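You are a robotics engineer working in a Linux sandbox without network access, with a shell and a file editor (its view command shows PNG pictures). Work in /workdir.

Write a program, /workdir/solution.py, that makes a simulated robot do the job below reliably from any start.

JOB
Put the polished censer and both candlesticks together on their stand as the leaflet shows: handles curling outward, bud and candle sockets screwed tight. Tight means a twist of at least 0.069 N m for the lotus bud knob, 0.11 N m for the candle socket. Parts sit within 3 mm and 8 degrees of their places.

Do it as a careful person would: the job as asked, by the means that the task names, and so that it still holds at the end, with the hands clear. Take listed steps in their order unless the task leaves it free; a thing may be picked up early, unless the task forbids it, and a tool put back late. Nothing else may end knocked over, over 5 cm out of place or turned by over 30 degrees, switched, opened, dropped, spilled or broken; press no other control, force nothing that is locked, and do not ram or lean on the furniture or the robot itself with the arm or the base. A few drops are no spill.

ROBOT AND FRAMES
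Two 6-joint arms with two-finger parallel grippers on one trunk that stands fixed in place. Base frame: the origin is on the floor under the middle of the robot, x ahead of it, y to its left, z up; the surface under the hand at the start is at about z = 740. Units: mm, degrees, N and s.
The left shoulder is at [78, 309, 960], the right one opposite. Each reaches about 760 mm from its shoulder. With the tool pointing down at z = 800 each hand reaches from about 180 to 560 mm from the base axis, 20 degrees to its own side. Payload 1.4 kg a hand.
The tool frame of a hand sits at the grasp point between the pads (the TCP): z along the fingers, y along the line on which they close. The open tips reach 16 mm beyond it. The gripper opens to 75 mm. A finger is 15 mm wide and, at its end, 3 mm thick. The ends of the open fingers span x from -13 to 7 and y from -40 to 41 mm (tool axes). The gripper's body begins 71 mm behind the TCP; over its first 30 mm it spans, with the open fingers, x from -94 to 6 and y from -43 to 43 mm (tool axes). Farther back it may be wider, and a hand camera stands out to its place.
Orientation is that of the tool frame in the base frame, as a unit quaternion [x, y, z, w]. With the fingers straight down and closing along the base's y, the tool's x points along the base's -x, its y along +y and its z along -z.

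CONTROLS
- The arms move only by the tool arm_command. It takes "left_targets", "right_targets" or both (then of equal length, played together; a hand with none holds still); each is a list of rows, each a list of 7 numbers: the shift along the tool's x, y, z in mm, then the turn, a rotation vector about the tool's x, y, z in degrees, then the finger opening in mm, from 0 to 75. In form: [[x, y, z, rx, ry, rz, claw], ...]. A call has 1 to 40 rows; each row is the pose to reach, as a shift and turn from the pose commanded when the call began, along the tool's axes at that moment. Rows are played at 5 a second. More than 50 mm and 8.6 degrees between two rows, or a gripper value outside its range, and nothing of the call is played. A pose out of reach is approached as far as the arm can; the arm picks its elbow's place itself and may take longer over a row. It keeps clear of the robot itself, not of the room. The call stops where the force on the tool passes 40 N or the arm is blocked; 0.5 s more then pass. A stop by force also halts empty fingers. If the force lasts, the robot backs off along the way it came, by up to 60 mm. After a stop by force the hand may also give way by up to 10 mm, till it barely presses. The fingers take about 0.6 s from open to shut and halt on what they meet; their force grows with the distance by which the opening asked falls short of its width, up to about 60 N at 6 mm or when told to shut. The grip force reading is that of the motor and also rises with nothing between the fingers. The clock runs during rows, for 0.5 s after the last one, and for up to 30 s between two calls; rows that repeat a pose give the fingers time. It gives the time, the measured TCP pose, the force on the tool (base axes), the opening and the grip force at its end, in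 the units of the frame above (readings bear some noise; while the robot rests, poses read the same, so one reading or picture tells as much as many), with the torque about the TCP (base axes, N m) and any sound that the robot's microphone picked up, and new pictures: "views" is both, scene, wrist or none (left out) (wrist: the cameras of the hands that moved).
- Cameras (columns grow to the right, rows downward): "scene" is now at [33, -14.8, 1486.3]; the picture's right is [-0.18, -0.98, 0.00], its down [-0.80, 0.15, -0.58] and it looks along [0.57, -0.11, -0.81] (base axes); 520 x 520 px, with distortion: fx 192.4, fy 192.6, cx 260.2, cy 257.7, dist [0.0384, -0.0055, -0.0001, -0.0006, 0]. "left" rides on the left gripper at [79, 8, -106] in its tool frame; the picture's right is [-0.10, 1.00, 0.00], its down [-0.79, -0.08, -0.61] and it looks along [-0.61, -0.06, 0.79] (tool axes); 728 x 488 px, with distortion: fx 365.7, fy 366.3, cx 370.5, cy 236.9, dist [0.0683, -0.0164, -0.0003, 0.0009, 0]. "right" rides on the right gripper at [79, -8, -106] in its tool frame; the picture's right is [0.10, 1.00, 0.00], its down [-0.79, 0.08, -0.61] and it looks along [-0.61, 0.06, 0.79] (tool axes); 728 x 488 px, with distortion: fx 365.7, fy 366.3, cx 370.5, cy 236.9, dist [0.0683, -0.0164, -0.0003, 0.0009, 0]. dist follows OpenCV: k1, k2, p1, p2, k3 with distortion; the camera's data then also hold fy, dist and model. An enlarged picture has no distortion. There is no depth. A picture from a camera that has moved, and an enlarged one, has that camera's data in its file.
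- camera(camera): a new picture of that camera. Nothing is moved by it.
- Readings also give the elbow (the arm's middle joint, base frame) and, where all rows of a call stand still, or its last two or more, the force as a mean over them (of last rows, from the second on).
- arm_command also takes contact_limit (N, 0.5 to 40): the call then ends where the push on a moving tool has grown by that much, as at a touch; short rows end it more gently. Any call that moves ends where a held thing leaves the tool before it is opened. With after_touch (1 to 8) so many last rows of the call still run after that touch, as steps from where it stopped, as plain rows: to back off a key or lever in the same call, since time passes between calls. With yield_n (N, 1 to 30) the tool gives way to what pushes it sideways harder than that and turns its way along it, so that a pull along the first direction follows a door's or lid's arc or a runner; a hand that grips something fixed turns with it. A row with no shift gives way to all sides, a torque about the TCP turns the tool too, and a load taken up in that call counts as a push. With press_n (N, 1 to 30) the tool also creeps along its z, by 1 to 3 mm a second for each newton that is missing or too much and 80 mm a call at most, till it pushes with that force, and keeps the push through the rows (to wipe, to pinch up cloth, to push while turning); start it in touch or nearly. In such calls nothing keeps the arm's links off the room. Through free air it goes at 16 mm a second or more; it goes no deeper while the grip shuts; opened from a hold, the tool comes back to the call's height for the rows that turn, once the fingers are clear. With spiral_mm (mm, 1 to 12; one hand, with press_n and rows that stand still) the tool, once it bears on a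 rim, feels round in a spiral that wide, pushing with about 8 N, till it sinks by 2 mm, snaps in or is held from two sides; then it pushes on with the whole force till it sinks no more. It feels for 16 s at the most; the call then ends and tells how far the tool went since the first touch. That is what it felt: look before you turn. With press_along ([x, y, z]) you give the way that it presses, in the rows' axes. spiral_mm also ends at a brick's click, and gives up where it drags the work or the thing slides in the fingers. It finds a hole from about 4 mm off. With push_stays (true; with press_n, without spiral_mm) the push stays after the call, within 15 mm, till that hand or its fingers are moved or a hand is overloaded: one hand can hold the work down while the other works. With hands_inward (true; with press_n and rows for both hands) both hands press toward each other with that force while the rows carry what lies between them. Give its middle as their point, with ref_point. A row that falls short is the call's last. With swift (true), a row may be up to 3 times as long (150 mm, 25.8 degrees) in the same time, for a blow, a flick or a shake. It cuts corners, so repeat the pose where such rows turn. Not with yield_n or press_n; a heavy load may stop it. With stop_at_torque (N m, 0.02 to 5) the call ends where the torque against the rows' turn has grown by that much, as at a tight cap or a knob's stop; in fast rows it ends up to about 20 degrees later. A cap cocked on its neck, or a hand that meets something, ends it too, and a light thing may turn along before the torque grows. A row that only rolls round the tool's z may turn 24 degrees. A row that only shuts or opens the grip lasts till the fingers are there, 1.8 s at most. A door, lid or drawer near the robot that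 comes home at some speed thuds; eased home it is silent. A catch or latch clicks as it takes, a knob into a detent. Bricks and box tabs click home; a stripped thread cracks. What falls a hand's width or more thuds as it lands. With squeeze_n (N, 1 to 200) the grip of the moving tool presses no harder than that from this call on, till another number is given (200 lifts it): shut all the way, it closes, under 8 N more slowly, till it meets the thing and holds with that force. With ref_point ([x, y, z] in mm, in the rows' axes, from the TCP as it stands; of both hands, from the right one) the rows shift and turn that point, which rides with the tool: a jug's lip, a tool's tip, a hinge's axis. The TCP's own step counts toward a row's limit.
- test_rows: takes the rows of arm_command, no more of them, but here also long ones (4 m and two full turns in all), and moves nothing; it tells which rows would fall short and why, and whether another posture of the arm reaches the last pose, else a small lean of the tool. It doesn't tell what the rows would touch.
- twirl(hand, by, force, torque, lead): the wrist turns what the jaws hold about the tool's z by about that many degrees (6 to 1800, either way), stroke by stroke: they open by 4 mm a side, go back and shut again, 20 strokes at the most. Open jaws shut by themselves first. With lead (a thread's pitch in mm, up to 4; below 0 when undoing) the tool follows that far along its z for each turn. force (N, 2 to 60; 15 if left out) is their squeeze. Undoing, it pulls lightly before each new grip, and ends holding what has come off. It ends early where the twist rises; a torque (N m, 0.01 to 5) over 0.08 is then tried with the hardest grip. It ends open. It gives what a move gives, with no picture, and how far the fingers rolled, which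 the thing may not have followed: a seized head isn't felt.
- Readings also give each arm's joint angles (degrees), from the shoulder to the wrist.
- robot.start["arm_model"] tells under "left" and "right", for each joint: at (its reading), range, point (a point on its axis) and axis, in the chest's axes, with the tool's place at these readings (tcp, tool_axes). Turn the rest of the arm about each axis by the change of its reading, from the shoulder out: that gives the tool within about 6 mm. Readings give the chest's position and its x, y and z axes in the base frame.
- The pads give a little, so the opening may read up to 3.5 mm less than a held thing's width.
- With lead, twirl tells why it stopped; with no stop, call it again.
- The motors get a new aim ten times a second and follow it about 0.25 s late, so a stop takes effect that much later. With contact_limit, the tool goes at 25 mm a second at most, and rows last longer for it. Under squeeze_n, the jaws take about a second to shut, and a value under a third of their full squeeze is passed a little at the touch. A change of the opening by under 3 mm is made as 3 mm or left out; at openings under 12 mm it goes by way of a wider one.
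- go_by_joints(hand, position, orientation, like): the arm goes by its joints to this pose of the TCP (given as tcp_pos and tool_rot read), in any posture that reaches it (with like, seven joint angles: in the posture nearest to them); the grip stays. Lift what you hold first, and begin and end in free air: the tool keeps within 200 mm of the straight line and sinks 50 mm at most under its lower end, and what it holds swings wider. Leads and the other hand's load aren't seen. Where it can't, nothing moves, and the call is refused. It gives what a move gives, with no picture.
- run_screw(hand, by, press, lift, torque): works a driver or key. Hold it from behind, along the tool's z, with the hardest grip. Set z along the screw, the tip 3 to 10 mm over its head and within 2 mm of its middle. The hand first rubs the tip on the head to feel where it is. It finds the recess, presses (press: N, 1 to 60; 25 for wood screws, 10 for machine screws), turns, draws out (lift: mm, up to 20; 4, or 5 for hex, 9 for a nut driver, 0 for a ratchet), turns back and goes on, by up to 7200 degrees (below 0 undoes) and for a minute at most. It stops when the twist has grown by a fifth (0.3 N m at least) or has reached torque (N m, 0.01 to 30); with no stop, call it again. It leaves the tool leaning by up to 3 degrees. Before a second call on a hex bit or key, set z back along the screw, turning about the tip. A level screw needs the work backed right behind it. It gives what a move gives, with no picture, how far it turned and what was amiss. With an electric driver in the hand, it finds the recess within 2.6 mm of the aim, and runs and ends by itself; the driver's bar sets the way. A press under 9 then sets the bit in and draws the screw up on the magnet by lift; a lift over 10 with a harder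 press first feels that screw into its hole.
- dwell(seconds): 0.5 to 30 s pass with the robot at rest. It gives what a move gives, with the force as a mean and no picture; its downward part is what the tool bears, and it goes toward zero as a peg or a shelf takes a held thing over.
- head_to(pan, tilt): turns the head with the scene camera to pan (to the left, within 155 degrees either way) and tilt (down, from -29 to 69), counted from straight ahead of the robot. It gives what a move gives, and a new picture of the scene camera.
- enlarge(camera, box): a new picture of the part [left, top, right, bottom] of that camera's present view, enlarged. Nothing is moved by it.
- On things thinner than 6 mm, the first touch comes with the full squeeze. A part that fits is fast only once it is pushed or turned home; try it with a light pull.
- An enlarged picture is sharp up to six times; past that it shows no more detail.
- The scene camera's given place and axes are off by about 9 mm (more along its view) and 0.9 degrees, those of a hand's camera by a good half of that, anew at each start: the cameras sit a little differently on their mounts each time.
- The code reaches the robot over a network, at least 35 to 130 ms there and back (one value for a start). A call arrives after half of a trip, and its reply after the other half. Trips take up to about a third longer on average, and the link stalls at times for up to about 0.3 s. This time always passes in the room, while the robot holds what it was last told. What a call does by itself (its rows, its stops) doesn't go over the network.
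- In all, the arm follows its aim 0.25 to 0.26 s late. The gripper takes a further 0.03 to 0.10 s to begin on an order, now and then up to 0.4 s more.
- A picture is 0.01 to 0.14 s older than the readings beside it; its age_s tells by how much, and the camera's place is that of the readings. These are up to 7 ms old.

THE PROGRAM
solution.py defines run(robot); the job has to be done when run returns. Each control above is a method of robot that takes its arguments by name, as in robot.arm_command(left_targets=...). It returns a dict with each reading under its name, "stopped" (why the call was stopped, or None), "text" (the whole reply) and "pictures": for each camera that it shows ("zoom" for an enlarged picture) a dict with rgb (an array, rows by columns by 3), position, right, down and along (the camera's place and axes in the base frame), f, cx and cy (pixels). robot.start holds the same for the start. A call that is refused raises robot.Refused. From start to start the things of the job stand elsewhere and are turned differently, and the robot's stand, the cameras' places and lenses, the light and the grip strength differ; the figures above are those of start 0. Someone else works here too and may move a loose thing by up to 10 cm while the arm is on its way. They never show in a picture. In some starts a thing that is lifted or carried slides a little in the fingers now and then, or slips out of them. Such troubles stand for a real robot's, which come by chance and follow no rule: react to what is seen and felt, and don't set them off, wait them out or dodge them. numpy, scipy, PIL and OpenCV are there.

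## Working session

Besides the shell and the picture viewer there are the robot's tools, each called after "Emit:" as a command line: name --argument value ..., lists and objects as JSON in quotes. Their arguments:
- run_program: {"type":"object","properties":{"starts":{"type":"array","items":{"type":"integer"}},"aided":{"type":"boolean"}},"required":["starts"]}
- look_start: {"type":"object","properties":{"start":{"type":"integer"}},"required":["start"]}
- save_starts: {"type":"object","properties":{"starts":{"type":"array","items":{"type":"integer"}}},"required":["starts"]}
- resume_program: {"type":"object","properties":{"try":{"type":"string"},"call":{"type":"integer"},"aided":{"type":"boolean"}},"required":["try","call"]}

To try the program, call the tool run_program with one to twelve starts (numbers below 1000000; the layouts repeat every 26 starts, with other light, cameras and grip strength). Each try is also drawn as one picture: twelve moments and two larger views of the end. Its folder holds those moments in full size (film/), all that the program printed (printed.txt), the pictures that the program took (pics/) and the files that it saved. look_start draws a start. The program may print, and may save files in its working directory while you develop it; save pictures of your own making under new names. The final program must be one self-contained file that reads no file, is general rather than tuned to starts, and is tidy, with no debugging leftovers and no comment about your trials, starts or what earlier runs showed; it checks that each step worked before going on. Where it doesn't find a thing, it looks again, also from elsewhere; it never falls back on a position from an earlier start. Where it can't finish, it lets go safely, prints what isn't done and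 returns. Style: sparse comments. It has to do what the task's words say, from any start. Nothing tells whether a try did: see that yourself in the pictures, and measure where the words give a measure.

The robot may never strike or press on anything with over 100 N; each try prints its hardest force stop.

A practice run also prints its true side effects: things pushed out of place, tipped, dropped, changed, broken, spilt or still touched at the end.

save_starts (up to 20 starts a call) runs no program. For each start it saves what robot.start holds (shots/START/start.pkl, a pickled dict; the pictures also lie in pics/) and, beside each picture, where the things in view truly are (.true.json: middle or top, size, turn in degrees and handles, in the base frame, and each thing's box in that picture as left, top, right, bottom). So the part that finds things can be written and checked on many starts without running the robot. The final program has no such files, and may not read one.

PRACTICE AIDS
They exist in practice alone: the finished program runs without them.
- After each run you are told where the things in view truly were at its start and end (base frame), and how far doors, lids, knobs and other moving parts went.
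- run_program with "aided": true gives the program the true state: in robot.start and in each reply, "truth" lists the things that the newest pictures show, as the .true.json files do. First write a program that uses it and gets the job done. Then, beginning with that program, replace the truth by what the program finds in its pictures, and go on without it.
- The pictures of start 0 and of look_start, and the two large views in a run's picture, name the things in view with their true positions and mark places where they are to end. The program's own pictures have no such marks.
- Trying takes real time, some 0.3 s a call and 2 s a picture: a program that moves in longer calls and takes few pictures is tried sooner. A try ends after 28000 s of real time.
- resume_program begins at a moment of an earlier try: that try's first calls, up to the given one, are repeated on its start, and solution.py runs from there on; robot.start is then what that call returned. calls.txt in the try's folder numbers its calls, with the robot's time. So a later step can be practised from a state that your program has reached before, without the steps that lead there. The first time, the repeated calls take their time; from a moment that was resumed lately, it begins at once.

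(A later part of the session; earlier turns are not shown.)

```bash
cd /workdir && cat src/d_arm.py src/e_world.py
```

```text
# ---------------------------------------------------------------- arms

# Joints: azimuth, shoulder, elbow, wrist pitch, wrist yaw, roll.
LO, HI = np.array([-148, -88, 2, -88, -88, -118]), np.array([148, 118, 175, 88, 88, 118])
STIFFNESS = np.radians([80, 80, 80, 10, 10, 10])
# Friction as degrees of lag: without load, and for each N m that the joint bears.
FRICTION, LOAD_FRICTION = np.array([.34, .28, .2, .53, .62, .62]), np.array([0, .154, .137, .38, .73, .7])
MASS = dict(stand=.5, plinth=.2, bowl=.26, lid=.08, bud=.02, handle=.02, foot=.155, stem=.06, dish=.05, socket=.03)
UPPER, FORE, KINK, WRIST = 264, 252.25, 13.76, 74
TCP = shift(44, 0, 166.3)
ROOT = {hand: shift(60, 300 * side, 960) for hand, side in SIDE.items()}
WANDER = np.array([.7, .7, .7, .2, .2, .2])


def fk(hand, q):
    q = np.moveaxis(q, -1, 0)
    arm = ROOT[hand] @ rz(q[0]) @ shift(20) @ ry(q[1]) @ shift(z=UPPER) @ ry(q[2] - KINK) @ shift(z=FORE)
    return arm @ ry(q[3] + KINK) @ shift(z=WRIST) @ rx(q[4]) @ rz(q[5]) @ TCP


def ik(hand, T):
    """Joint angles for tool poses; NaN where they are out of reach."""
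    T = inv(ROOT[hand]) @ T @ inv(TCP)
    x, y, z = np.moveaxis(T[..., :3, 3], -1, 0)
    azimuth = np.arctan2(y, x)
    M = rz(-np.degrees(azimuth)) @ T
    pitch = np.arctan2(M[..., 0, 2], M[..., 2, 2]) % (2 * np.pi)
    r, z = np.hypot(x, y) - 20 - WRIST * np.sin(pitch), z - WRIST * np.cos(pitch)
    c = (r * r + z * z - UPPER ** 2 - FORE ** 2) / (2 * UPPER * FORE)
    bend = np.arccos(np.where(abs(c) < 1, c, np.nan))
    shoulder = np.arctan2(r, z) - np.arctan2(FORE * np.sin(bend), UPPER + FORE * c)
    elbow = bend + np.radians(KINK)
    return np.degrees(np.stack([azimuth, shoulder, elbow, pitch - shoulder - elbow,
                                -np.arcsin(M[..., 1, 2].clip(-1, 1)), np.arctan2(M[..., 1, 0], M[..., 1, 1])], -1))


def margin(q):
    return np.nan_to_num(np.minimum(q - LO, HI - q).min(-1), nan=-99)


def rates(function, x):
    """Derivatives of a pose, as nudges."""
    return between(function(x), np.array([function(x + d) for d in np.eye(len(x)) * .01])).T * 100


class Arm:
    """One arm with its friction, its sag and what the pictures have shown about its errors."""

    def __init__(self, robot, hand):
        self.robot, self.hand, self.side = robot, hand, SIDE[hand]
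        self.read(robot.start)
        self.aim, self.opening = self.q, 75
        self.held, self.grip = None, None
        axes = np.array([[-.0995 * self.side, .995, 0], [-.79, -.079 * self.side, -.608], [-.605, -.0605 * self.side, .794]])
        self.mount = pose([79, 8 * self.side, -106], Rotation.from_matrix(axes.T))
        # Offsets of the joints, of the arm's root and, for the present posture only, of the tool.
        self.errors, self.learnt_at = np.zeros(18), self.q
        self.cov = np.diag(np.r_[1.5, 1, 1, 4, 3, 3, 20, 14, 7, .6, .8, .8, WANDER] ** 2)

    def read(self, reply):
        a, s = reply[f'{self.hand}_joint angles'], -self.side
        q = np.array([s * a[0], a[1], a[3], a[4], s * (a[5] - 90), s * a[6]])
        J = rates(lambda x: fk(self.hand, x), q)[:3]
        miss = reply[f'{self.hand}_tcp_pos'] - fk(self.hand, q)[:3, 3]
        self.q = q + J.T @ np.linalg.solve(J @ J.T + 2 * np.eye(3), miss)
        self.gap, self.reply = reply[f'{self.hand}_finger_gap'], reply

    def true(self, q, errors=None):
        e = self.errors if errors is None else errors
        root = nudge(np.eye(4), e[6:12], ROOT[self.hand][:3, 3])
        return root @ fk(self.hand, q + e[:6]) @ nudge(np.eye(4), e[12:])

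    def solve(self, T):
        e = self.errors
        root = nudge(np.eye(4), e[6:12], ROOT[self.hand][:3, 3])
        return ik(self.hand, inv(root) @ T @ inv(nudge(np.eye(4), e[12:]))) - e[:6]

    @property
    def tool(self):
        return self.true(self.q)

    def bodies(self):
        T = self.tool
        return [Body(PALM_SHAPE, T)] + [Body(S, T @ shift(y=s * self.gap / 2)) for s, S in FINGER_SHAPES.items()]

    def camera(self):
        """The expected pose of the hand's camera, and its covariance."""
        kept = np.r_[np.ones(12), np.full(6, np.exp(-norm(self.q - self.learnt_at) / 25))]
        self.cov = self.cov * np.outer(kept, kept) + np.diag((1 - (kept * .98) ** 2) * np.r_[np.zeros(12), WANDER] ** 2)
        self.errors, self.learnt_at = self.errors * kept, self.q
        self.H = rates(lambda e: self.true(self.q, e) @ self.mount, self.errors)
        return self.tool @ self.mount, self.H @ self.cov @ self.H.T

    def learn(self, T, cov):
        """Takes over the camera's pose and covariance from a fit."""
        expected = self.H @ self.cov @ self.H.T
        gain = self.cov @ self.H.T @ inv(expected)
        for _ in range(3):
            self.errors = self.errors + gain @ between(self.tool @ self.mount, T)
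        self.cov = self.cov - gain @ (expected - cov) @ gain.T

    def fit_mount(self, picture):
        """Finds the camera's place on the hand from the outline of the open fingers."""
        view, found = View(picture), []
        fingers = [Body(Shape([finger_loft(s, self.gap)[1:]], None, step=.8, cell=1, crease=180), np.eye(4))
                   for s in (1, -1)]
        root = Body(Shape([slab([(55, 100, -110), (55, 100, -40)], -42)], None, step=20, cell=1), np.eye(4))
        for x, y in product((-7, 0, 7), repeat=2):
            view.T = self.mount @ shift(x, y)
            fit(view, fingers, [root], spread([4.5] * 3 + [.3] * 3), np.array([18, 10, 6, 4, 2.5, 2]) * view.f / 365)
            found.append((min(f.score for f in fingers), view.T))
        score, T = max(found, key=lambda pair: pair[0])
        if score > .5:
            self.mount = T
        return score > .5

    def drag(self, q):
        """By how much a command has to allow for weight, and for friction."""
        near = np.asarray(q)[..., None, :] + np.vstack([np.zeros(6), np.eye(6) * .1])
        T, upper, fore = fk(self.hand, near), np.radians(near[..., 1]), np.radians(near[..., 1] + near[..., 2] - KINK)
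        own = T[..., 2, :] @ (-44, 0, -110, 1) + 391 * np.cos(upper) + 128 * np.cos(fore)
        load = own * 0
        if self.held:
            load = MASS[self.held.kind] * T[..., 2, :] @ self.grip @ (0, 0, min(self.held.shape.mid[2], 28), 1)
        own, load = ((e[..., 1:] - e[..., :1]) * .00981 / np.radians(.1) for e in (own, load))
        return (.035 * own + load) / STIFFNESS, FRICTION + LOAD_FRICTION * abs(own + load)

    def sync(self):
        """Makes the present pose the commanded one."""
        q, s = (self.q + self.drag(self.q)[0]).clip(LO + 1, HI - 1), -self.side
        T = fk(self.hand, q)
        self.read(self.robot.go_by_joints(
            hand=self.hand, position=T[:3, 3].tolist(), orientation=Rotation.from_matrix(T[:3, :3]).as_quat().tolist(),
            like=[float(v) for v in (s * q[0], q[1], 0, q[2], q[3], 90 + s * q[4], s * q[5])]))
        self.aim = q

    def play(self, aims, **options):
        """Commands these joint angles, one row each."""
        aims = np.array([self.aim, *aims]).clip(LO + .5, HI - .5)
        step = between(fk(self.hand, aims[:-1]), fk(self.hand, aims[1:]))
        n = np.ceil(np.maximum(norm(step[:, :3], axis=1) / 44, norm(step[:, 3:], axis=1) / 7.8) + 1e-9).astype(int)
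        aims = np.concatenate([np.linspace(a, b, k + 1)[1:] for a, b, k in zip(aims, aims[1:], n)])
        for i in range(0, len(aims), 40):
            D = inv(fk(self.hand, self.aim)) @ fk(self.hand, aims[i:i + 40])
            rows = np.c_[between(np.eye(4), D), np.full(len(D), self.opening)]
            self.read(self.robot.arm_command(**{f'{self.hand}_targets': rows.tolist()}, **options))
            self.aim = aims[i:i + 40][-1]
            if self.reply['stopped']:
                why = self.reply['stopped']
                self.sync()
                raise Trouble(f'the {self.hand} arm stopped: {why}')

    def follow(self, path, push=0):
        """Goes through joint angles, leading each joint by its friction; push is a downward force on the pads."""
        lead, aims = np.zeros(6), []
        steps, pushes = np.diff([self.q, *path], axis=0), np.broadcast_to(push, len(path))
        for q, step, force, sag, friction in zip(path, steps, pushes, *self.drag(path)):
            lead = (lead + 6 * step).clip(-friction, friction)
            aims.append(q + lead + sag + (force * self.pushing(q) if force else 0))
        self.play(aims)

    def pushing(self, q):
        """How far the commands have to lie beyond the joints for each newton of downward push."""
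        return -np.degrees(rates(lambda x: self.true(x) @ shift(*PAD), q)[2]) / 1000 / STIFFNESS

    def twist(self, way, push):
        """The torque in N m with which the wrist works along a turn; way gives the joints' shares in it."""
        lag = self.aim - self.q - self.drag(self.q)[0] - push * self.pushing(self.q)
        return (way * STIFFNESS * lag)[3:].sum()

    def rest(self, rows=1, **options):
        self.play([self.q + self.drag(self.q)[0]] * rows, **options)

    def solve_by(self, joints, T, offset):
        """Joint angles that bring a frame on the tool to T, its place before all, by these joints alone."""
        q, weight = self.q.copy(), np.array([10, 10, 10, 1, 1, 1])
        for _ in range(3):
            J = rates(lambda x: self.true(x) @ offset, q)[:, joints] * weight[:, None]
            q[joints] += np.linalg.lstsq(J, between(self.true(q) @ offset, T) * weight, rcond=None)[0]
        return q

    def line_up(self, T, offset, tolerance, twist=2):
        """Sets the arm so that the shoulder alone will take a frame on the tool to T.

        Shoulder and elbow make no fine steps; the other joints do, by short pulses past their friction.
        """
        boost, way = np.zeros(6), np.zeros(6)
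        for attempt in range(14):
            q = self.solve_by([0, 1, 3, 4, 5], T, offset)
            coarse = (abs(q - self.q) > [.25, 9, 9, 9, 9, twist]) & (attempt < 5)
            if not coarse.any():
                q = self.solve_by([1, 3, 4], T, offset)
            miss = (q - self.q) * [1, 0, 0, 1, 1, 1]
            wide = abs(miss) * norm(rates(lambda x: self.true(x) @ offset, q)[:3], axis=0)
            if not coarse.any() and norm(wide) < tolerance * max(1, attempt / 7):
                return True
            moving = coarse | ((wide > .6 * tolerance) & [False, False, False, True, True, False])
            boost = np.where(np.sign(miss) == way, boost, -.12)
            before, way, (sag, friction) = self.q, np.sign(miss), self.drag(self.q)
            pulse = moving * (miss + way * (friction + boost))
            self.play([before + sag + pulse] * 2 + [before + sag + moving * miss])
            boost += moving * (.1 + .4 * abs(miss)).clip(0, .25) * ((self.q - before) * way < .4 * abs(miss))
        return False

    def lower(self, T, offset, pushes=2):
        """Lowers a frame on the tool to the height of T by the shoulder; returns how far it stays above."""
        down = np.eye(6)[1]
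        rate = -rates(lambda x: self.true(x) @ offset, self.q)[2, 1]

        def above():
            return (self.tool @ offset - T)[2, 3]

        self.follow(self.q + np.outer([.4, .7, .9, 1, 1], down) * above() / rate)
        for _ in range(pushes):
            if above() > 1:
                self.play([self.aim + down * min(above() / rate, .35)] * 2)
        return above()

    def fingers(self, opening, squeeze=None):
        self.opening = float(np.clip(opening, 0, 75))
        self.rest(4, **({} if squeeze is None else {'squeeze_n': squeeze}))
# ---------------------------------------------------------------- the work place

def finger_hull():
    z = np.r_[16, 14:-51:-4.]
    back = np.interp(z, [-50, -38, -13, 14, 16], [-95, -59, -29, -9.1, -4.6])
    front, outer = (np.interp(z, FINGER[:, 0], FINGER[:, i]) for i in (2, 4))
    grow = .06 * (16 - z)
    sides = np.full_like(z, 3.5), np.maximum(outer + 2 + grow, 4)
    return np.concatenate([np.c_[x, y, z] for x in (back - grow, (back + front) / 2, front + grow) for y in sides])


def box_hull(*spans):
    X = np.stack(np.meshgrid(*[np.linspace(a, b, int((b - a) / 22) + 2) for a, b in spans]), -1).reshape(-1, 3)
    return X[((X == X.min(0)) | (X == X.max(0))).any(1)]


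FINGER_HULL = finger_hull()
HAND_HULL = np.r_[box_hull((-97, 8), (-50, 50), (-101, -71)), box_hull((-84, -4), (-40, 40), (-210, -120)),
                  box_hull((62, 95), (-22, 22), (-122, -92)), box_hull((10, 50), (-15, 15), (-130, -110))]


def clear_of_robot(hand, q, room):
    """Whether the hand keeps off the robot's pedestal, mast and shoulders."""
    x, y, z = np.moveaxis(apply(fk(hand, q), np.r_[HAND_HULL[::3], [(0, 40, 16), (0, -40, 16)]]), -1, 0)
    shoulder = norm([x - 60, abs(y) - 300, np.maximum(z - 1000, 0)], axis=0)
    return (((x > 178 + room) | (z > 885 + room)) & (x > 30) & (shoulder > 105 + room)).all(-1)


class Relief:
    """The height of whatever stands on the table."""
    CELL, CORNER, SIZE = 2, np.array([-200, -1000]), np.array([700, 1000])

    def __init__(self, things):
        height = np.full(self.SIZE, TABLE, np.float32)
        for thing in things:
            X = apply(thing.T, thing.shape.skin)
            if thing.kind == 'leaflet':
                X = np.concatenate([X + d for d in product((-10, -6, 6, 10), (-10, -6, 6, 10), [10])])
            np.maximum.at(height, self.cells(X), X[:, 2])
        self.fine = cv2.dilate(height, np.ones((3, 3)))
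        self.coarse = cv2.dilate(height, cv2.getStructuringElement(cv2.MORPH_ELLIPSE, (15, 15)))

    def cells(self, X):
        at = ((X[..., :2] - self.CORNER) / self.CELL).astype(np.int32).clip(0, self.SIZE - 1)
        return at[..., 0], at[..., 1]

    def above(self, X, height):
        return (X[..., 2] - height[self.cells(X)]).min(-1)

    def room(self, tools, gap):
        """The clearance under the fingers and under the rest of the hand."""
        X = FINGER_HULL + np.multiply.outer(gap, [[0, .5, 0]])
        return (self.above(apply(tools, np.concatenate([X, X * [1, -1, 1]], -2)), self.fine),
                self.above(apply(tools, HAND_HULL), self.coarse))


def parked(arm):
    return np.array([62. * arm.side, 0, 105, 70, 0, 0])


class Bench:
    """The things on the table, and the two arms that look at them and move among them."""

    def __init__(self, robot):
        self.robot, self.things, self.rng = robot, [], np.random.default_rng(0)
        self.arms = [Arm(robot, hand) for hand in SIDE]
        self.scene_error, self.top = None, None

    def all(self, kind):
        return [t for t in self.things if t.kind == kind]

    def relief(self, without=()):
        return Relief([t for t in self.things if t not in without and all(t is not a.held for a in self.arms)])

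    def on_top(self, X, border):
        return all(cv2.pointPolygonTest(self.top, (float(x), float(y)), True) > border for x, y in X[:, :2])

    def carry(self, thing, T):
        """Puts a thing at T, together with all that rests on it."""
        change = T @ inv(thing.T)
        for other in self.things:
            if thing in other.chain():
                other.T = change @ other.T

    def forget(self, thing):
        self.things = [t for t in self.things if thing not in t.chain()]

    # ------------------------------------------------------------ moving

    def travel(self, arm, goal):
        """Goes to these joint angles over everything on the table."""
        for other in self.arms:
            if other is not arm and norm(other.q - parked(other)) > 10:
                self.swing(other, parked(other))
        self.swing(arm, goal)

    def swing(self, arm, goal):
        relief = self.relief()
        X = FINGER_HULL + [0, arm.gap / 2, 0]
        X = np.r_[X, X * [1, -1, 1], HAND_HULL]
        if arm.held:
            X = np.r_[X, apply(arm.grip, arm.held.shape.rough)]
        near = norm(between(arm.tool, arm.true(goal)) * [1, 1, 0, 2, 2, 2]) < 25
        for level in range(760, 1200, 15):
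            via = []
            for q in arm.q, goal:
                rise = max(0, level - apply(arm.true(q), X)[:, 2].min())
                high = arm.solve(shift(z=rise) @ arm.true(q))
                if margin(high) < 0 or high[2] < min(q[2], 30) - .1:
                    high = (q + np.array([0, -1, 0, 1, 0, 0]) * rise / 7).clip(LO + 2, HI - 2)
                via.append(high)
            if near or relief.above(apply(arm.true(np.linspace(*via, 60)), X), relief.coarse).min() > 22:
                break
        corners = np.array([arm.q, *via, goal])
        steps = between(arm.true(corners[:-1]), arm.true(corners[1:]))
        effort = np.max([norm(steps[:, :3], axis=1) / 32, norm(steps[:, 3:], axis=1) / 6.5,
                         abs(np.diff(corners, axis=0)).max(1) / 6.5], 0) * [1.6, 1, 1.6] + 1e-3
        at = np.r_[0, np.cumsum(effort)]
        n = int(at[-1]) + 4
        pace = np.cumsum(np.minimum(np.minimum(np.arange(n) + 1, n - np.arange(n)), 4) ** 1.5)
        arm.follow(np.array([np.interp(pace / pace[-1] * at[-1], at, joint) for joint in corners.T]).T)
        if abs(arm.q - goal).max() > 5:
            arm.sync()
            raise Trouble(f'the {arm.hand} arm did not get to its goal')

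    def slide(self, arm, T, step=8):
        """Moves the tool along a straight line, slowing down at its end."""
        start = arm.tool
        d = between(start, T)
        n = int(max(norm(d[:3]), 2 * norm(d[3:])) / step * 1.5) + 2
        path = arm.solve(np.array([nudge(start, d * u) for u in 1 - np.linspace(1, 0, n + 1)[1:] ** 1.6]))
        if margin(path).min() < 0:
            raise Trouble(f'the {arm.hand} arm cannot reach that far')
        arm.follow(path)

    def withdraw(self, arm, rise):
        try:
            self.slide(arm, shift(z=rise) @ arm.tool, 12)
        except Trouble:
            up = np.array([0, -1, 0, 1, 0, 0]) * rise / 7
            arm.follow(np.linspace(arm.q, (arm.q + up).clip(LO + 1, HI - 1), int(rise / 10) + 3)[1:])

    # ------------------------------------------------------------ looking

    def scene_view(self, pan=0, tilt_down=55):
        whole = View(self.robot.head_to(pan=pan, tilt=tilt_down)['pictures']['scene'])
        u = whole.project(np.array([(x, y, TABLE) for x in (170, 930) for y in (-620, 620)]))
        lo, hi = np.maximum(u.min(0), 0), np.minimum(u.max(0), whole.size)
        cuts = [np.linspace(a, b, int((b - a) / whole.f / .5) + 2) for a, b in zip(lo, hi)]
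        boxes_ = [[max(x0 - 3, 0), max(y0 - 3, 0), x1 + 3, y1 + 3] for (x0, x1), (y0, y1) in
                  product(*[zip(c, c[1:]) for c in cuts])]
        return View(stitch([self.robot.enlarge(camera='scene', box=[min(int(v), 520) for v in box])['pictures']['zoom']
                            for box in boxes_]))

    def survey(self, pan=0):
        """Checks the known things with the scene camera and looks for the missing ones."""
        for arm in self.arms:
            if norm(arm.q - parked(arm)) > 10:
                self.swing(arm, parked(arm))
        view = self.scene_view(pan)
        given = view.T
        if self.scene_error is None:
            self.things = find(view, [])
            cov, scatter = spread([6, 6, 9, .9, .9, .9]), 15
        else:
            view.T, cov, scatter = given @ self.scene_error, spread([2, 2, 2, .2, .2, .2]), 2
        known = [t for t in self.things if t.kind != 'leaflet']
        for thing in known:
            thing.cov = None if thing.base else level_cov(scatter, 3)
        fit(view, known, self.all('leaflet'), cov, (8, 4, 3, 3))
        self.scene_error = inv(given) @ view.T
        for thing in known:
            if thing.seen > 30 and not (thing.home and thing.base) and not present(thing):
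                self.forget(thing)
        self.things += find(view, self.things)
        blue = cv2.morphologyEx(view.mask('table'), cv2.MORPH_OPEN, np.ones((25, 25)))
        corners = [view.on_level(u, TABLE)[:2] for u in cv2.convexHull(cv2.findNonZero(blue))[:, 0]]
        self.top = np.array(corners, np.float32)
        return view

    def look(self, arm, sought=None):
        """Takes a picture and fits the camera and the things to it; the sought thing may be farther off."""
        T, cov = arm.camera()
        view = View(self.robot.camera(camera=arm.hand)['pictures'][arm.hand], T)
        hand = arm.bodies()
        if arm.held:
            arm.held.T = arm.tool @ arm.grip
            hand.append(arm.held)
        things = [t for t in self.things if t is not arm.held and t.kind != 'leaflet']
        for thing in things:
            thing.score = thing.seen = 0
        things = [t for t in things if len(outline(view, t, [], 20, view.f * .1).u)]
        view.trusted = False
        if not things:
            return view
        ahead = np.array([T[:3, 3] + 200 * T[:3, 2]])
        J = pixel_rates(view, Outline(ahead[[0, 0]], None, np.eye(2), None, None), T[:3, 3])
        if np.sqrt(np.diag(J @ cov @ J.T).max()) > view.f / 70:
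            view.T = nudge(T, -search(view, things, hand, cov, T[:3, 3], self.rng))
        before = {t: t.T for t in things}
        for thing in things:
            thing.cov = level_cov(*PLAY.get(thing.kind, (.25, 1)) if thing.base else (1.3, 1.2))
        for body in hand:
            body.T = view.T @ inv(T) @ body.T
        if sought in things and not sought.base:
            sought.cov = level_cov(2.5, 8 if sought.kind in FALLEN else 2)
            others = [t for t in things + hand if t is not sought]
            d = search(view, [sought], others, sought.cov, sought.centre, self.rng)
            sought.T = nudge(sought.T, d, sought.centre)
        cov = fit(view, things, hand + self.all('leaflet'), cov, np.array([14, 8, 4, 2.5, 2]) * (view.f / 365) ** .8)
        view.trusted = sum(t.seen * (t.score - .36) for t in things) > 20
        for thing in things:
            if not (view.trusted and (thing.base or present(thing))):
                thing.T = before[thing]
        if view.trusted:
            arm.learn(view.T, cov)
        view.T = arm.tool @ arm.mount
        return view

    def look_at_held(self, arm, view, sigma):
        """Fits the held thing to the picture; sigma is how far it may have moved in the fingers."""
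        thing, tool = arm.held, arm.tool
        thing.T = tool @ arm.grip
        stand_in = Body(thing.shape, thing.T)
        pivot = np.eye(6)
        pivot[:3, 3:] = np.radians(np.cross(thing.T[:3, 3] - apply(tool, PAD), np.eye(3)))
        stand_in.cov = pivot @ spread(sigma, tool) @ pivot.T
        others = [t for t in self.things if t is not thing] + arm.bodies()
        fit(view, [stand_in], others, reach=np.array([16, 9, 5, 3, 2]) * (view.f / 365) ** .8)
        thing.score, thing.seen, thing.contrast = stand_in.score, stand_in.seen, stand_in.contrast
        if thing.score > .3:
            thing.T, arm.grip = stand_in.T, inv(tool) @ stand_in.T
        return thing.score > .3

    def calibrate(self, arm):
        """Looks at the table from several postures till the arm's errors are known."""
        centre = np.median([t.centre for t in self.things], 0) - ROOT[arm.hand][:3, 3]
        toward, mounted, good = np.degrees(np.arctan2(centre[1], centre[0])), False, 0
        relief = self.relief()
        for swing, reach, height, heading, lean in ((0, 240, 940, 0, 0), (12, 330, 910, -35, 8), (-8, 330, 900, 40, 8),
                                                    (5, 400, 890, 0, 22), (25, 260, 920, -20, 0),
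                                                    (-20, 260, 930, 20, -5), (0, 200, 980, 0, -8)):
            T = shift(*ROOT[arm.hand][:2, 3]) @ rz(toward + swing * arm.side) @ shift(reach, 0, height)
            T = T @ rz(heading * arm.side) @ ry(180 - lean)
            if margin(arm.solve(T)) > 2 and min(relief.room(T, 75)) > 40:
                self.travel(arm, arm.solve(T))
                if not mounted:
                    mounted = arm.fit_mount(self.robot.enlarge(camera=arm.hand, box=[170, 130, 560, 390])['pictures']['zoom'])
                good += mounted and self.look(arm).trusted
                if good == 4:
                    break
        if good < 2:
            raise Trouble(f'the {arm.hand} arm could not be calibrated')


PAD = np.array([-2.5, 0, 9])
PLAY = {'plinth': (.3, .6), 'bowl': (.5, 1.2), 'lid': (.4, 1), 'foot': (.45, 1), 'handle': (.6, 3)}


def present(thing):
    return thing.score + .5 * thing.contrast > .55
```

```bash
cd /workdir && cat src/f_plan.py src/g_job.py src/h_run.py
```

```text
# ---------------------------------------------------------------- choosing grasps

# For each part: how low the fingertips reach on it, and its width for each heading of the hand.
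GRASPS = {'stand': (20.3, {-90: 52, 90: 52}), 'plinth': (15.5, {0: 48, 90: 66}),
          'bowl': (58.5, dict.fromkeys(range(0, 180, 15), 54)), 'lid': (7, {0: 56}), 'bud': (3.5, {0: 20}),
          'handle': (22, {0: 6, 180: 6}), 'foot': (42, {0: 6}), 'stem': (22, {0: 24}), 'dish': (3.5, {0: 56}),
          'socket': (8, {0: 22})}
WALL = shift(62.5)
KEEP_OFF = dict(foot=85, bowl=75, block=75, leaflet=0)
SCREWED = {'bud': .069, 'socket': .11}
FINGERTIP = np.array([(6.1, 0, 14), (3.8, 0, 16), (-4.6, 0, 16), (-9.1, 0, 14)])
ROLLING = ROUND & set(FALLEN)
SPARE, STOPOVER = 14, 5


def symmetries(kind, step=15):
    return rz(np.arange(0, 360, step if kind in ROUND else 360 if kind == 'handle' else 180))


@cache
def grasps(kind):
    """Tool poses in the part's frame, by grasp and symmetric copy, and each grasp's width."""
    floor, widths = GRASPS[kind]
    found = []
    leans = range(-135, 140, 5) if kind in ROLLING else range(-10 if kind == 'stand' else -35, 55, 5)
    for heading, lean in product(widths, leans):
        G = ry(180 - lean) @ shift(*-PAD)
        tip, way = apply(G, FINGERTIP), np.sign(lean) * (kind in ROLLING and abs(lean) > 25)
        back = way * max((way * tip[:, 0]).max() - 7.3, 0)
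        G = rz(heading) @ shift(-back, 0, floor - tip[:, 2].min()) @ G
        found.append((WALL @ G if kind == 'stand' else G, widths[heading]))
    for a, b in product((0, 5, 10), (90, -90)) if kind in SCREWED else ():
        found.append((shift(*SHAPES[kind].mid) @ rz(a) @ rx(b) @ shift(*-PAD - (1, 0, 2.5)), SHAPES[kind].hi[2]))
    return symmetries(kind) @ np.array([G for G, _ in found])[:, None], np.array([width for _, width in found])


def lean_of(tools):
    return np.degrees(np.arctan2(-tools[..., 2, 0], -tools[..., 2, 2]))


def steep(tools, slack):
    return (tools[..., 2, 2] < -.6 + .04 * slack) & (abs(tools[..., 2, 1]) < .3 + .05 * slack)


def tool_costs(arm, tools, width, relief, rise, slack=False):
    """How awkward each tool pose is to reach from above; infinite where it cannot be done.

    Plans keep a reserve, which slack frees once the part is in the hand.
    """
    costs = np.full(tools.shape[:-2], np.inf)
    at = np.nonzero(steep(tools, slack))
    T, width = tools[at], np.broadcast_to(width, costs.shape)[at]
    q = arm.solve(np.array([T, shift(z=rise) @ T]))
    room, bend = margin(q).min(0), np.nan_to_num(q[..., 2]).min(0) - KINK
    ok = (room > 5 - 3 * slack) & (bend > 16 - 6 * slack)
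    T, q, width, at = T[ok], q[0, ok], width[ok], tuple(i[ok] for i in at)
    cost = ((np.maximum(14 - room[ok], 0) / 6) ** 2 + (np.maximum(50 - bend[ok], 0) / 18) ** 2 + (q[:, 4] / 50) ** 2
            + (q[:, 5] / 110) ** 2 + ((lean_of(T) - 12) / 30) ** 2 + (T[:, 2, 1] / .2) ** 2)
    if len(T):
        fingers, hand = relief.room(T, np.minimum(width + SPARE, 75))
        wide = relief.room(T, width + SPARE + 10)[0]
        fingers = np.minimum(fingers, relief.room(T, width)[0])
        cost += (np.maximum(25 - hand, 0) / 12) ** 2 + 2 * (wide < 1.5)
        clear = (fingers > 1.5 - 1.5 * slack) & (hand > 8 - 4 * slack) & clear_of_robot(arm.hand, q, 10 - 10 * slack)
        costs[at] = np.where(clear, cost, np.inf)
    return costs


def headroom(kind, T):
    """How far above its grasp the hand is clear of a part."""
    return 25 if (tilt(T) > 45).any() else SHAPES[kind].hi[2] - GRASPS[kind][0] + 16


def site_costs(bench, kind, T, relief, rise=None):
    """Costs of a part at T, or at each of several like poses, by arm, grasp and copy."""
    G, widths = grasps(kind)
    tools, rise = T[..., None, None, :, :] @ G, rise or headroom(kind, T)
    return np.stack([tool_costs(arm, tools, widths[:, None], relief, rise) for arm in bench.arms], -3)


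def for_turning(costs):
    """Costs of the copies of a grasp as the middle of a stroke."""
    return np.mean([np.roll(costs, k, -1) for k in range(-2, 3)], 0)


def free_places(bench, kind, relief, barred, lying):
    """Poses in which a part could be set down on the table."""
    shape, places = SHAPES[kind], []
    radius = norm(shape.corners[:, :2], axis=1).max() + 12
    disc = radius * np.array([(0, 0, 0)] + [(r * np.cos(a), r * np.sin(a), 0) for r in (.5, 1) for a in np.arange(12) * .52])
    for x, y in product(np.arange(150, 600, 30), np.arange(-540, 541, 30)):
        X = disc + (x, y, TABLE)
        if relief.above(X, relief.coarse) > -1 and bench.on_top(X[:1], radius + 35) and not barred(kind, X[0]):
            places.append(shift(x, y))
    ways = rz(np.arange(0, 360, 30)) @ FALLEN[kind][0] if lying else rz([0] if kind in ROUND else np.arange(0, 180, 30))
    poses = [resting(kind, P @ R @ shift(*-shape.mid)) for P in places for R in ways]
    return np.array([poses[i] for i in bench.rng.permutation(len(poses))[:160]]).reshape(-1, 4, 4)


def landings(arm, kind, grip, width, places, relief, slack=False):
    """Tool poses that set a held part down, by place, spin and slant, with their costs.

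    A small part may be let go a little aslant, and any part a little above the table.
    """
    slants = np.arange(-15, 16, 5) if kind in ROLLING else np.zeros(1)
    tools = (places[:, None] @ symmetries(kind) @ inv(grip) @ shift(*PAD))[:, :, None] @ ry(slants) @ shift(*-PAD)
    costs = np.full(tools.shape[:3], np.inf)
    at = np.nonzero(steep(tools, slack))
    low = apply(tools[at] @ grip, SHAPES[kind].corners[::3])[..., 2].min(-1)
    lift = (low + 2.5 - apply(tools[at], FINGERTIP)[..., 2].min(-1)).clip(0, 3)
    tools[at] = shift(z=TABLE - low + lift) @ tools[at]
    costs[at] = tool_costs(arm, tools[at], width, relief, 25, slack) + .3 * (slants[at[2]] / 5) ** 2 + .2 * lift
    return tools, costs


def seat_costs(bench, kind, seat):
    costs = site_costs(bench, kind, seat.pose, bench.relief(), seat.depth + 25)
    if kind in SCREWED:
        costs = np.where(grasps(kind)[0][..., 2, 2] < -.72, for_turning(costs), np.inf)
    return 2 * costs.min(-1)


def near(stands):
    """A test of whether a part is in the way of a stand at one of these poses."""
    def barred(kind, X):
        local = abs(apply(inv(stands), X[None])[..., 0, :2])
        return (local < SHAPES['stand'].hi[:2] + KEEP_OFF.get(kind, 55)).all(-1).any()
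    return barred


Move = namedtuple('Move', 'cost arm tool width places onward', defaults=(None, None))


def route(bench, thing, goal, barred, stopover=True):
    """The first move of the best way to take a part to a goal, given as costs by arm and grasp.

    Without a goal, any free place on the table will do, upright if possible.
    """
    kind, relief = thing.kind, bench.relief([thing])
    start = site_costs(bench, kind, thing.T, relief)
    G, widths = grasps(kind)
    take = start.min(-1)

    def move(a, g, cost, *stop):
        return Move(take[a, g] + cost, bench.arms[a], G[g, start[a, g].argmin()], widths[g], *stop)

    total = take + (np.inf if goal is None else goal)
    a, g = np.unravel_index(total.argmin(), total.shape)
    best = move(a, g, np.inf if goal is None else goal[a, g])
    if best.cost < STOPOVER + 2 or not stopover:
        return best
    if kind == 'handle':
        seats = [s for s in handle_stations(bench.things) if occupant(bench.things, s) in (None, thing)]
        there = site_costs(bench, kind, np.array([s.pose for s in seats]).reshape(-1, 4, 4), relief).min(-1)
        onward = STOPOVER + (there + goal).min((1, 2))
        hops = STOPOVER + (there[:, None] + there).min((2, 3))
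        for _ in range(2):
            onward = np.minimum(onward, (hops + onward).min(1, initial=np.inf))
        for seat, costs in zip(seats, there + onward[:, None, None]):
            a, g = np.unravel_index((take + costs).argmin(), take.shape)
            best = min(best, move(a, g, costs[a, g], seat), key=lambda m: m.cost)
        return best
    for lying in (False, True)[:1 + (kind in ROLLING)]:
        if best.cost < 2 * STOPOVER + 5 and lying:
            break
        places = free_places(bench, kind, relief, barred, lying)
        there = site_costs(bench, kind, places, relief).min(-1)
        if lying:
            upright = abs(abs(G[:, 0, 2, 2]) - np.cos(np.radians(45))) < .05
            onward = 2 * STOPOVER + 4 + np.where(upright & (G[:, 0, 2, 2] < 0), there, np.inf).min((1, 2))
        else:
            onward = STOPOVER + (there + (0 if goal is None else goal)).min((1, 2))
        places, onward = (x[np.argsort(onward)[:60]] for x in (places, onward))
        for a, g in zip(*np.nonzero(take < best.cost - onward.min(initial=np.inf))):
            costs = landings(bench.arms[a], kind, inv(G[g, 0]), widths[g], places, relief)[1].min((1, 2)) + onward
            best = min(best, move(a, g, costs.min(), places, onward), key=lambda m: m.cost)
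    return best


def rehearse(bench):
    """The cost of the hardest step, were the set built with the stand where it is."""
    trial, worst = copy(bench), 0
    trial.things = [t for t in bench.things if t.home or t.kind in ('block', 'leaflet', 'handle')]
    for kind in STEPS:
        for seat in open_seats(trial.things, kind):
            goal = seat_costs(trial, kind, seat)
            costs = [route(trial, t, goal, None).cost - 2 * STOPOVER for t in trial.all(kind) if not t.home]
            worst = max(worst, min(costs, default=goal.min()))
            part = Thing(kind, seat.pose)
            part.base, part.home = seat.base, True
            trial.things.append(part)
    return worst


def stand_move(bench, stand):
    """The best new place for the stand: one arm reaches the block and both ears, and few parts are in the way."""
    others = [t for t in bench.things if t is not stand]
    fixed = Relief([t for t in others if t.kind in ('block', 'leaflet') or t.base])
    places = np.array([shift(x, y, TABLE) @ rz(a) for x, y, a in product(range(340, 540, 20), range(-160, 161, 20), range(0, 180, 10))])
    plan = stand.shape.rough * [1.1, 1.35, 0]
    places = places[[bench.on_top(apply(T, stand.shape.corners), 25) and fixed.above(apply(T, plan), fixed.coarse) > -1 for T in places]]

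    def costs(kind, T, rise=None):
        return site_costs(bench, kind, places @ T, fixed, rise).min(-1)

    source = [site_costs(bench, 'handle', t.T, bench.relief([t])).min((1, 2)) for t in bench.all('handle')]
    upright = [abs(lean_of(G[0]) - 10) < 16 for G in grasps('handle')[0]]
    ears = sum(costs('handle', shift(z=34) @ T, 60)[..., upright].min(-1) for T in STEPS['handle'][1])
    total = 2 * (ears + np.isinf(sum(source, np.zeros(2))) * 20).min(-1)
    total += sum(costs('foot', shift(z=95) @ T, 30).min((1, 2)) for T in STEPS['foot'][1])
    for t in others:
        if t.kind in GRASPS and not t.base:
            total += [3 * near(T)(t.kind, t.centre) for T in places]
    start = site_costs(bench, 'stand', stand.T, bench.relief([stand]))
    total = total[:, None, None] + start.min(-1) + costs('stand', np.eye(4))
    if np.isinf(total.min(initial=np.inf)):
        raise Trouble('the stand cannot be moved')
    i, a, g = np.unravel_index(total.argmin(), total.shape)
    G, widths = grasps('stand')
    return Move(total.min(), bench.arms[a], G[g, start[a, g].argmin()], widths[g], places[[i]], 0)
# ---------------------------------------------------------------- handling parts

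def expect(bench, arm, thing, view):
    """Makes sure that the picture shows the thing where it should be, or else looks for it afresh."""
    if not (view.trusted and present(thing)):
        bench.forget(thing)
        bench.things += find(view, bench.things, arm.bodies())
        raise Trouble(f'the {thing.kind} is not where it was')


def pick(bench, thing, move):
    arm, kind = move.arm, thing.kind
    rise = headroom(kind, thing.T)

    def grasp(sought=None):
        expect(bench, arm, thing, bench.look(arm, sought))
        return thing.T @ move.tool

    arm.opening = min(move.width + SPARE, 75)
    bench.travel(arm, arm.solve(shift(z=rise) @ thing.T @ move.tool))
    bench.slide(arm, shift(z=7) @ grasp(thing))
    T = grasp()
    arm.line_up(T @ shift(*PAD), shift(*PAD), 1, 2)
    arm.lower(T, np.eye(4))
    T = grasp()
    arm.fingers(0, 200)
    note('picked', kind, between(T, arm.tool), arm.gap, move.width)
    if not -5 < arm.gap - move.width < 4.5:
        bench.forget(thing)
        raise Trouble(f'the {kind} is not between the fingers')
    pad = apply(inv(T) @ arm.tool, PAD) - PAD
    arm.held, arm.grip, thing.base = thing, shift(-pad[0], 0, -pad[2]) @ inv(move.tool), None
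    bench.withdraw(arm, 30)
    check_held(bench, arm, bench.look(arm), (1.5, .4, 1.5, 1, 4, 1))


def check_held(bench, arm, view, sigma):
    if arm.gap < 2 or not bench.look_at_held(arm, view, sigma):
        raise Trouble(f'the {arm.held.kind} has left the fingers')


def release(bench, arm, rise):
    thing, arm.held = arm.held, None
    arm.rest(2)
    arm.fingers(arm.gap + SPARE)
    bench.withdraw(arm, rise)
    return thing


def best_turn(bench, arm, T, rise, turning=False):
    """The symmetric copy of the held part's goal pose that suits the arm best."""
    thing = arm.held
    poses = T @ symmetries(thing.kind)
    costs = tool_costs(arm, poses @ inv(arm.grip), arm.gap, bench.relief(), rise, True)
    costs = for_turning(costs) if turning else costs
    if np.isinf(costs.min()):
        raise Trouble(f'the {thing.kind} cannot be put there as it is held')
    return poses[costs.argmin()]


def insert(bench, arm, seat):
    """Brings the held part over its seat, lines it up and lowers it till it sits."""
    thing, base, depth = arm.held, seat.base, seat.depth
    place = inv(base.T) @ best_turn(bench, arm, seat.pose, depth + 25, thing.kind in SCREWED)

    def goal(height):
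        return shift(z=height) @ base.T @ place

    def measure():
        view = bench.look(arm)
        check_held(bench, arm, view, (.6, .3, .6, .5, 2, .5))
        expect(bench, arm, base.chain()[-1] if base.kind == 'foot' else base, view)

    def off(height):
        return between(goal(height), arm.tool @ arm.grip)

    bench.travel(arm, arm.solve(goal(depth + 25) @ inv(arm.grip)))
    measure()
    for attempt in range(5):
        bench.slide(arm, goal(depth + 6) @ inv(arm.grip), 5)
        for _ in range(3):
            measure()
            note('over', off(depth))
            before = arm.tool @ arm.grip
            arm.line_up(goal(depth), arm.grip, .35, 5 if thing.kind in ROUND else .4)
            if norm(between(before, arm.tool @ arm.grip)[:3]) < 1.5:
                break
        note('trimmed', arm.solve_by([1, 3, 4], goal(depth), arm.grip) - arm.q)
        arm.lower(goal(depth - 4), arm.grip)
        note('entry', off(depth))
        measure()
        note('entry', off(depth))
        if off(depth)[2] < -2:
            if thing.kind in SCREWED:
                break
            bench.slide(arm, goal(-2) @ inv(arm.grip), 4)
            arm.lower(goal(-3), arm.grip, 1)
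            note('seated', off(0))
            if off(0)[2] < 2:
                break
        bench.slide(arm, goal(depth + 20) @ inv(arm.grip))
    else:
        raise Trouble(f'the {thing.kind} does not go in')
    thing.T, thing.base = goal(0), base


FREE_TWIST = .2


def screw(bench, arm):
    """Turns the held part home in strokes, pressing down so that its base does not turn along."""
    thing, width, hold = arm.held, arm.gap, inv(arm.grip)
    angles = np.arange(-77, 78, 7)
    tools = thing.T @ shift(z=1) @ rz(angles) @ hold
    blocked = np.isinf(tool_costs(arm, tools, width, bench.relief(), 6, True))
    first, last = angles[blocked & (angles < 0)].max(initial=-99), angles[blocked & (angles > 0)].min(initial=99)
    inside = (angles > first) & (angles < last)
    back, angles = arm.solve(tools[inside]), angles[inside]
    push = min(20, 68 / norm(between(fk(arm.hand, arm.q), fk(arm.hand, arm.q + arm.pushing(arm.q)))[:3]))
    arm.follow(arm.solve(shift(z=3) @ tools[inside][angles <= 0][::-1]), 3)
    twists = []
    while len(twists) * np.ptp(angles) < 2700:
        arm.held = None
        arm.rest(2)
        arm.fingers(width + SPARE + 2)
        arm.follow(back[[*range(len(back)), -1]])
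        arm.fingers(0)
        if abs(arm.gap - width) > 3:
            bench.forget(thing)
            raise Trouble(f'the {thing.kind} has come off its thread')
        arm.follow(back[[-1, -1, -1, *range(len(back))[::-1], 0]], np.r_[np.linspace(0, push, 4)[1:], np.full(len(back) + 1, push)])
        twists.append(arm.twist(unit(back[0] - back[1]) * norm(back[0] - back[1]) / 7, push))
        note('twist', len(twists), twists[-1], arm.reply[arm.hand + '_torque'][2], arm.reply[arm.hand + '_force'], between(tools[inside][0], arm.tool).round(1), (arm.aim - arm.q - arm.drag(arm.q)[0] - push * arm.pushing(arm.q)))
        arm.follow(np.array([arm.q] * 3), np.linspace(push, 0, 4)[1:])
        gained = np.array(twists) - min(np.median(twists), FREE_TWIST)
        if gained[-1] > 1.6 * SCREWED[thing.kind] or (gained > 1.2 * SCREWED[thing.kind]).sum() > 2:
            arm.held = thing
            return
    raise Trouble(f'the {thing.kind} does not come tight')


def set_down(bench, arm, places, onward=0):
    """Sets the held part down at the best of these places."""
    thing = arm.held
    tools, costs = landings(arm, thing.kind, arm.grip, arm.gap, places, bench.relief(), True)
    costs += np.reshape(onward, (-1, 1, 1))
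    if np.isinf(costs.min(initial=np.inf)):
        raise Trouble(f'the {thing.kind} cannot be set down as it is held')
    i, j, k = np.unravel_index(costs.argmin(), costs.shape)
    T = tools[i, j, k]
    bench.travel(arm, arm.solve(shift(z=25) @ T))
    bench.look(arm)
    bench.slide(arm, shift(z=5) @ T, 6)
    arm.lower(shift(z=-1.5) @ T, np.eye(4))
    note('set down', between(T, arm.tool), k, costs.min(), places[i][:3, 3])
    centre = apply(arm.tool @ arm.grip, thing.shape.mid * [1, 1, .5])
    thing.T = shift(*(centre - apply(places[i], thing.shape.mid * [1, 1, .5]))[:2]) @ places[i]
    release(bench, arm, headroom(thing.kind, thing.T))


def bring(bench, kind):
    """Takes a part of this kind one move nearer to its seat."""
    loose = [t for t in bench.all(kind) if not t.home]
    barred = near(np.array([t.T for t in bench.all('stand')]))
    for seat in open_seats(bench.things, kind):
        goal = seat_costs(bench, kind, seat)
        for stopover in False, True:
            moves = {t: route(bench, t, goal, barred, stopover) for t in loose if occupant(bench.things, seat) in (None, t)}
            thing = min(moves, key=lambda t: moves[t].cost, default=None)
            if thing and moves[thing].cost < (np.inf if stopover else STOPOVER + 2):
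                return carry_out(bench, thing, moves[thing], seat)
    raise Trouble(f'no {kind} is within reach')


def carry_out(bench, thing, move, seat=None):
    arm, kind = move.arm, thing.kind
    note('bring', kind, arm.hand, move.cost, thing.centre, move.places is not None)
    pick(bench, thing, move)
    if move.places is not None and kind != 'handle':
        return set_down(bench, arm, move.places, move.onward)
    insert(bench, arm, move.places or seat)
    if kind in SCREWED:
        screw(bench, arm)
    thing.home = move.places is None
    release(bench, arm, headroom(kind, thing.T))
    expect(bench, arm, thing, bench.look(arm))
    note('DONE', kind, thing.score, thing.centre, truth_of(kind))


def move_stand(bench):
    """Takes the next step toward a place for the stand at which all its seats are within easy reach."""
    stand = bench.all('stand')[0]
    move = stand_move(bench, stand)
    barred = near(move.places)
    blocking = [t for t in bench.things if t.kind in GRASPS and t is not stand and not t.base and barred(t.kind, t.centre)]
    note('stand to', move.places[0][:2, 3], yaw(move.places[0]), move.cost, [t.kind for t in blocking])
    if not blocking:
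        return carry_out(bench, stand, move)
    moves = {t: route(bench, t, None, near(np.array([stand.T, *move.places]))) for t in blocking}
    thing = min(moves, key=lambda t: moves[t].cost)
    if np.isinf(moves[thing].cost):
        raise Trouble('no room can be made for the stand')
    carry_out(bench, thing, moves[thing])
# ---------------------------------------------------------------- the job

HARD = 6


def unfinished(bench):
    """The kinds of part that are not yet in place, in the leaflet's order."""
    return [kind for kind in STEPS if sum(t.home for t in bench.all(kind)) < NEEDED[kind]]


def let_go(bench, arm):
    """Sets down what the hand holds, opens it and raises it."""
    if arm.held and arm.gap > 2:
        bench.withdraw(arm, 30)
        kind = arm.held.kind
        for lying in (False, True)[:1 + (kind in FALLEN)]:
            with suppress(Trouble):
                return set_down(bench, arm, free_places(bench, kind, bench.relief(), near(np.array([t.T for t in bench.all('stand')])), lying))
    if arm.held:
        bench.forget(arm.held)
    release(bench, arm, 40)


def assemble(bench, last=None):
    troubles = 0
    while unfinished(bench) and unfinished(bench)[0] != last and troubles < 6:
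        try:
            if unfinished(bench)[0] == 'plinth' and rehearse(bench) > HARD:
                move_stand(bench)
            else:
                bring(bench, unfinished(bench)[0])
        except Trouble as why:
            print(why)
            note('TROUBLE', why)
            troubles += 1
            for arm in bench.arms:
                if arm.opening == 0:
                    let_go(bench, arm)
            bench.survey()
```

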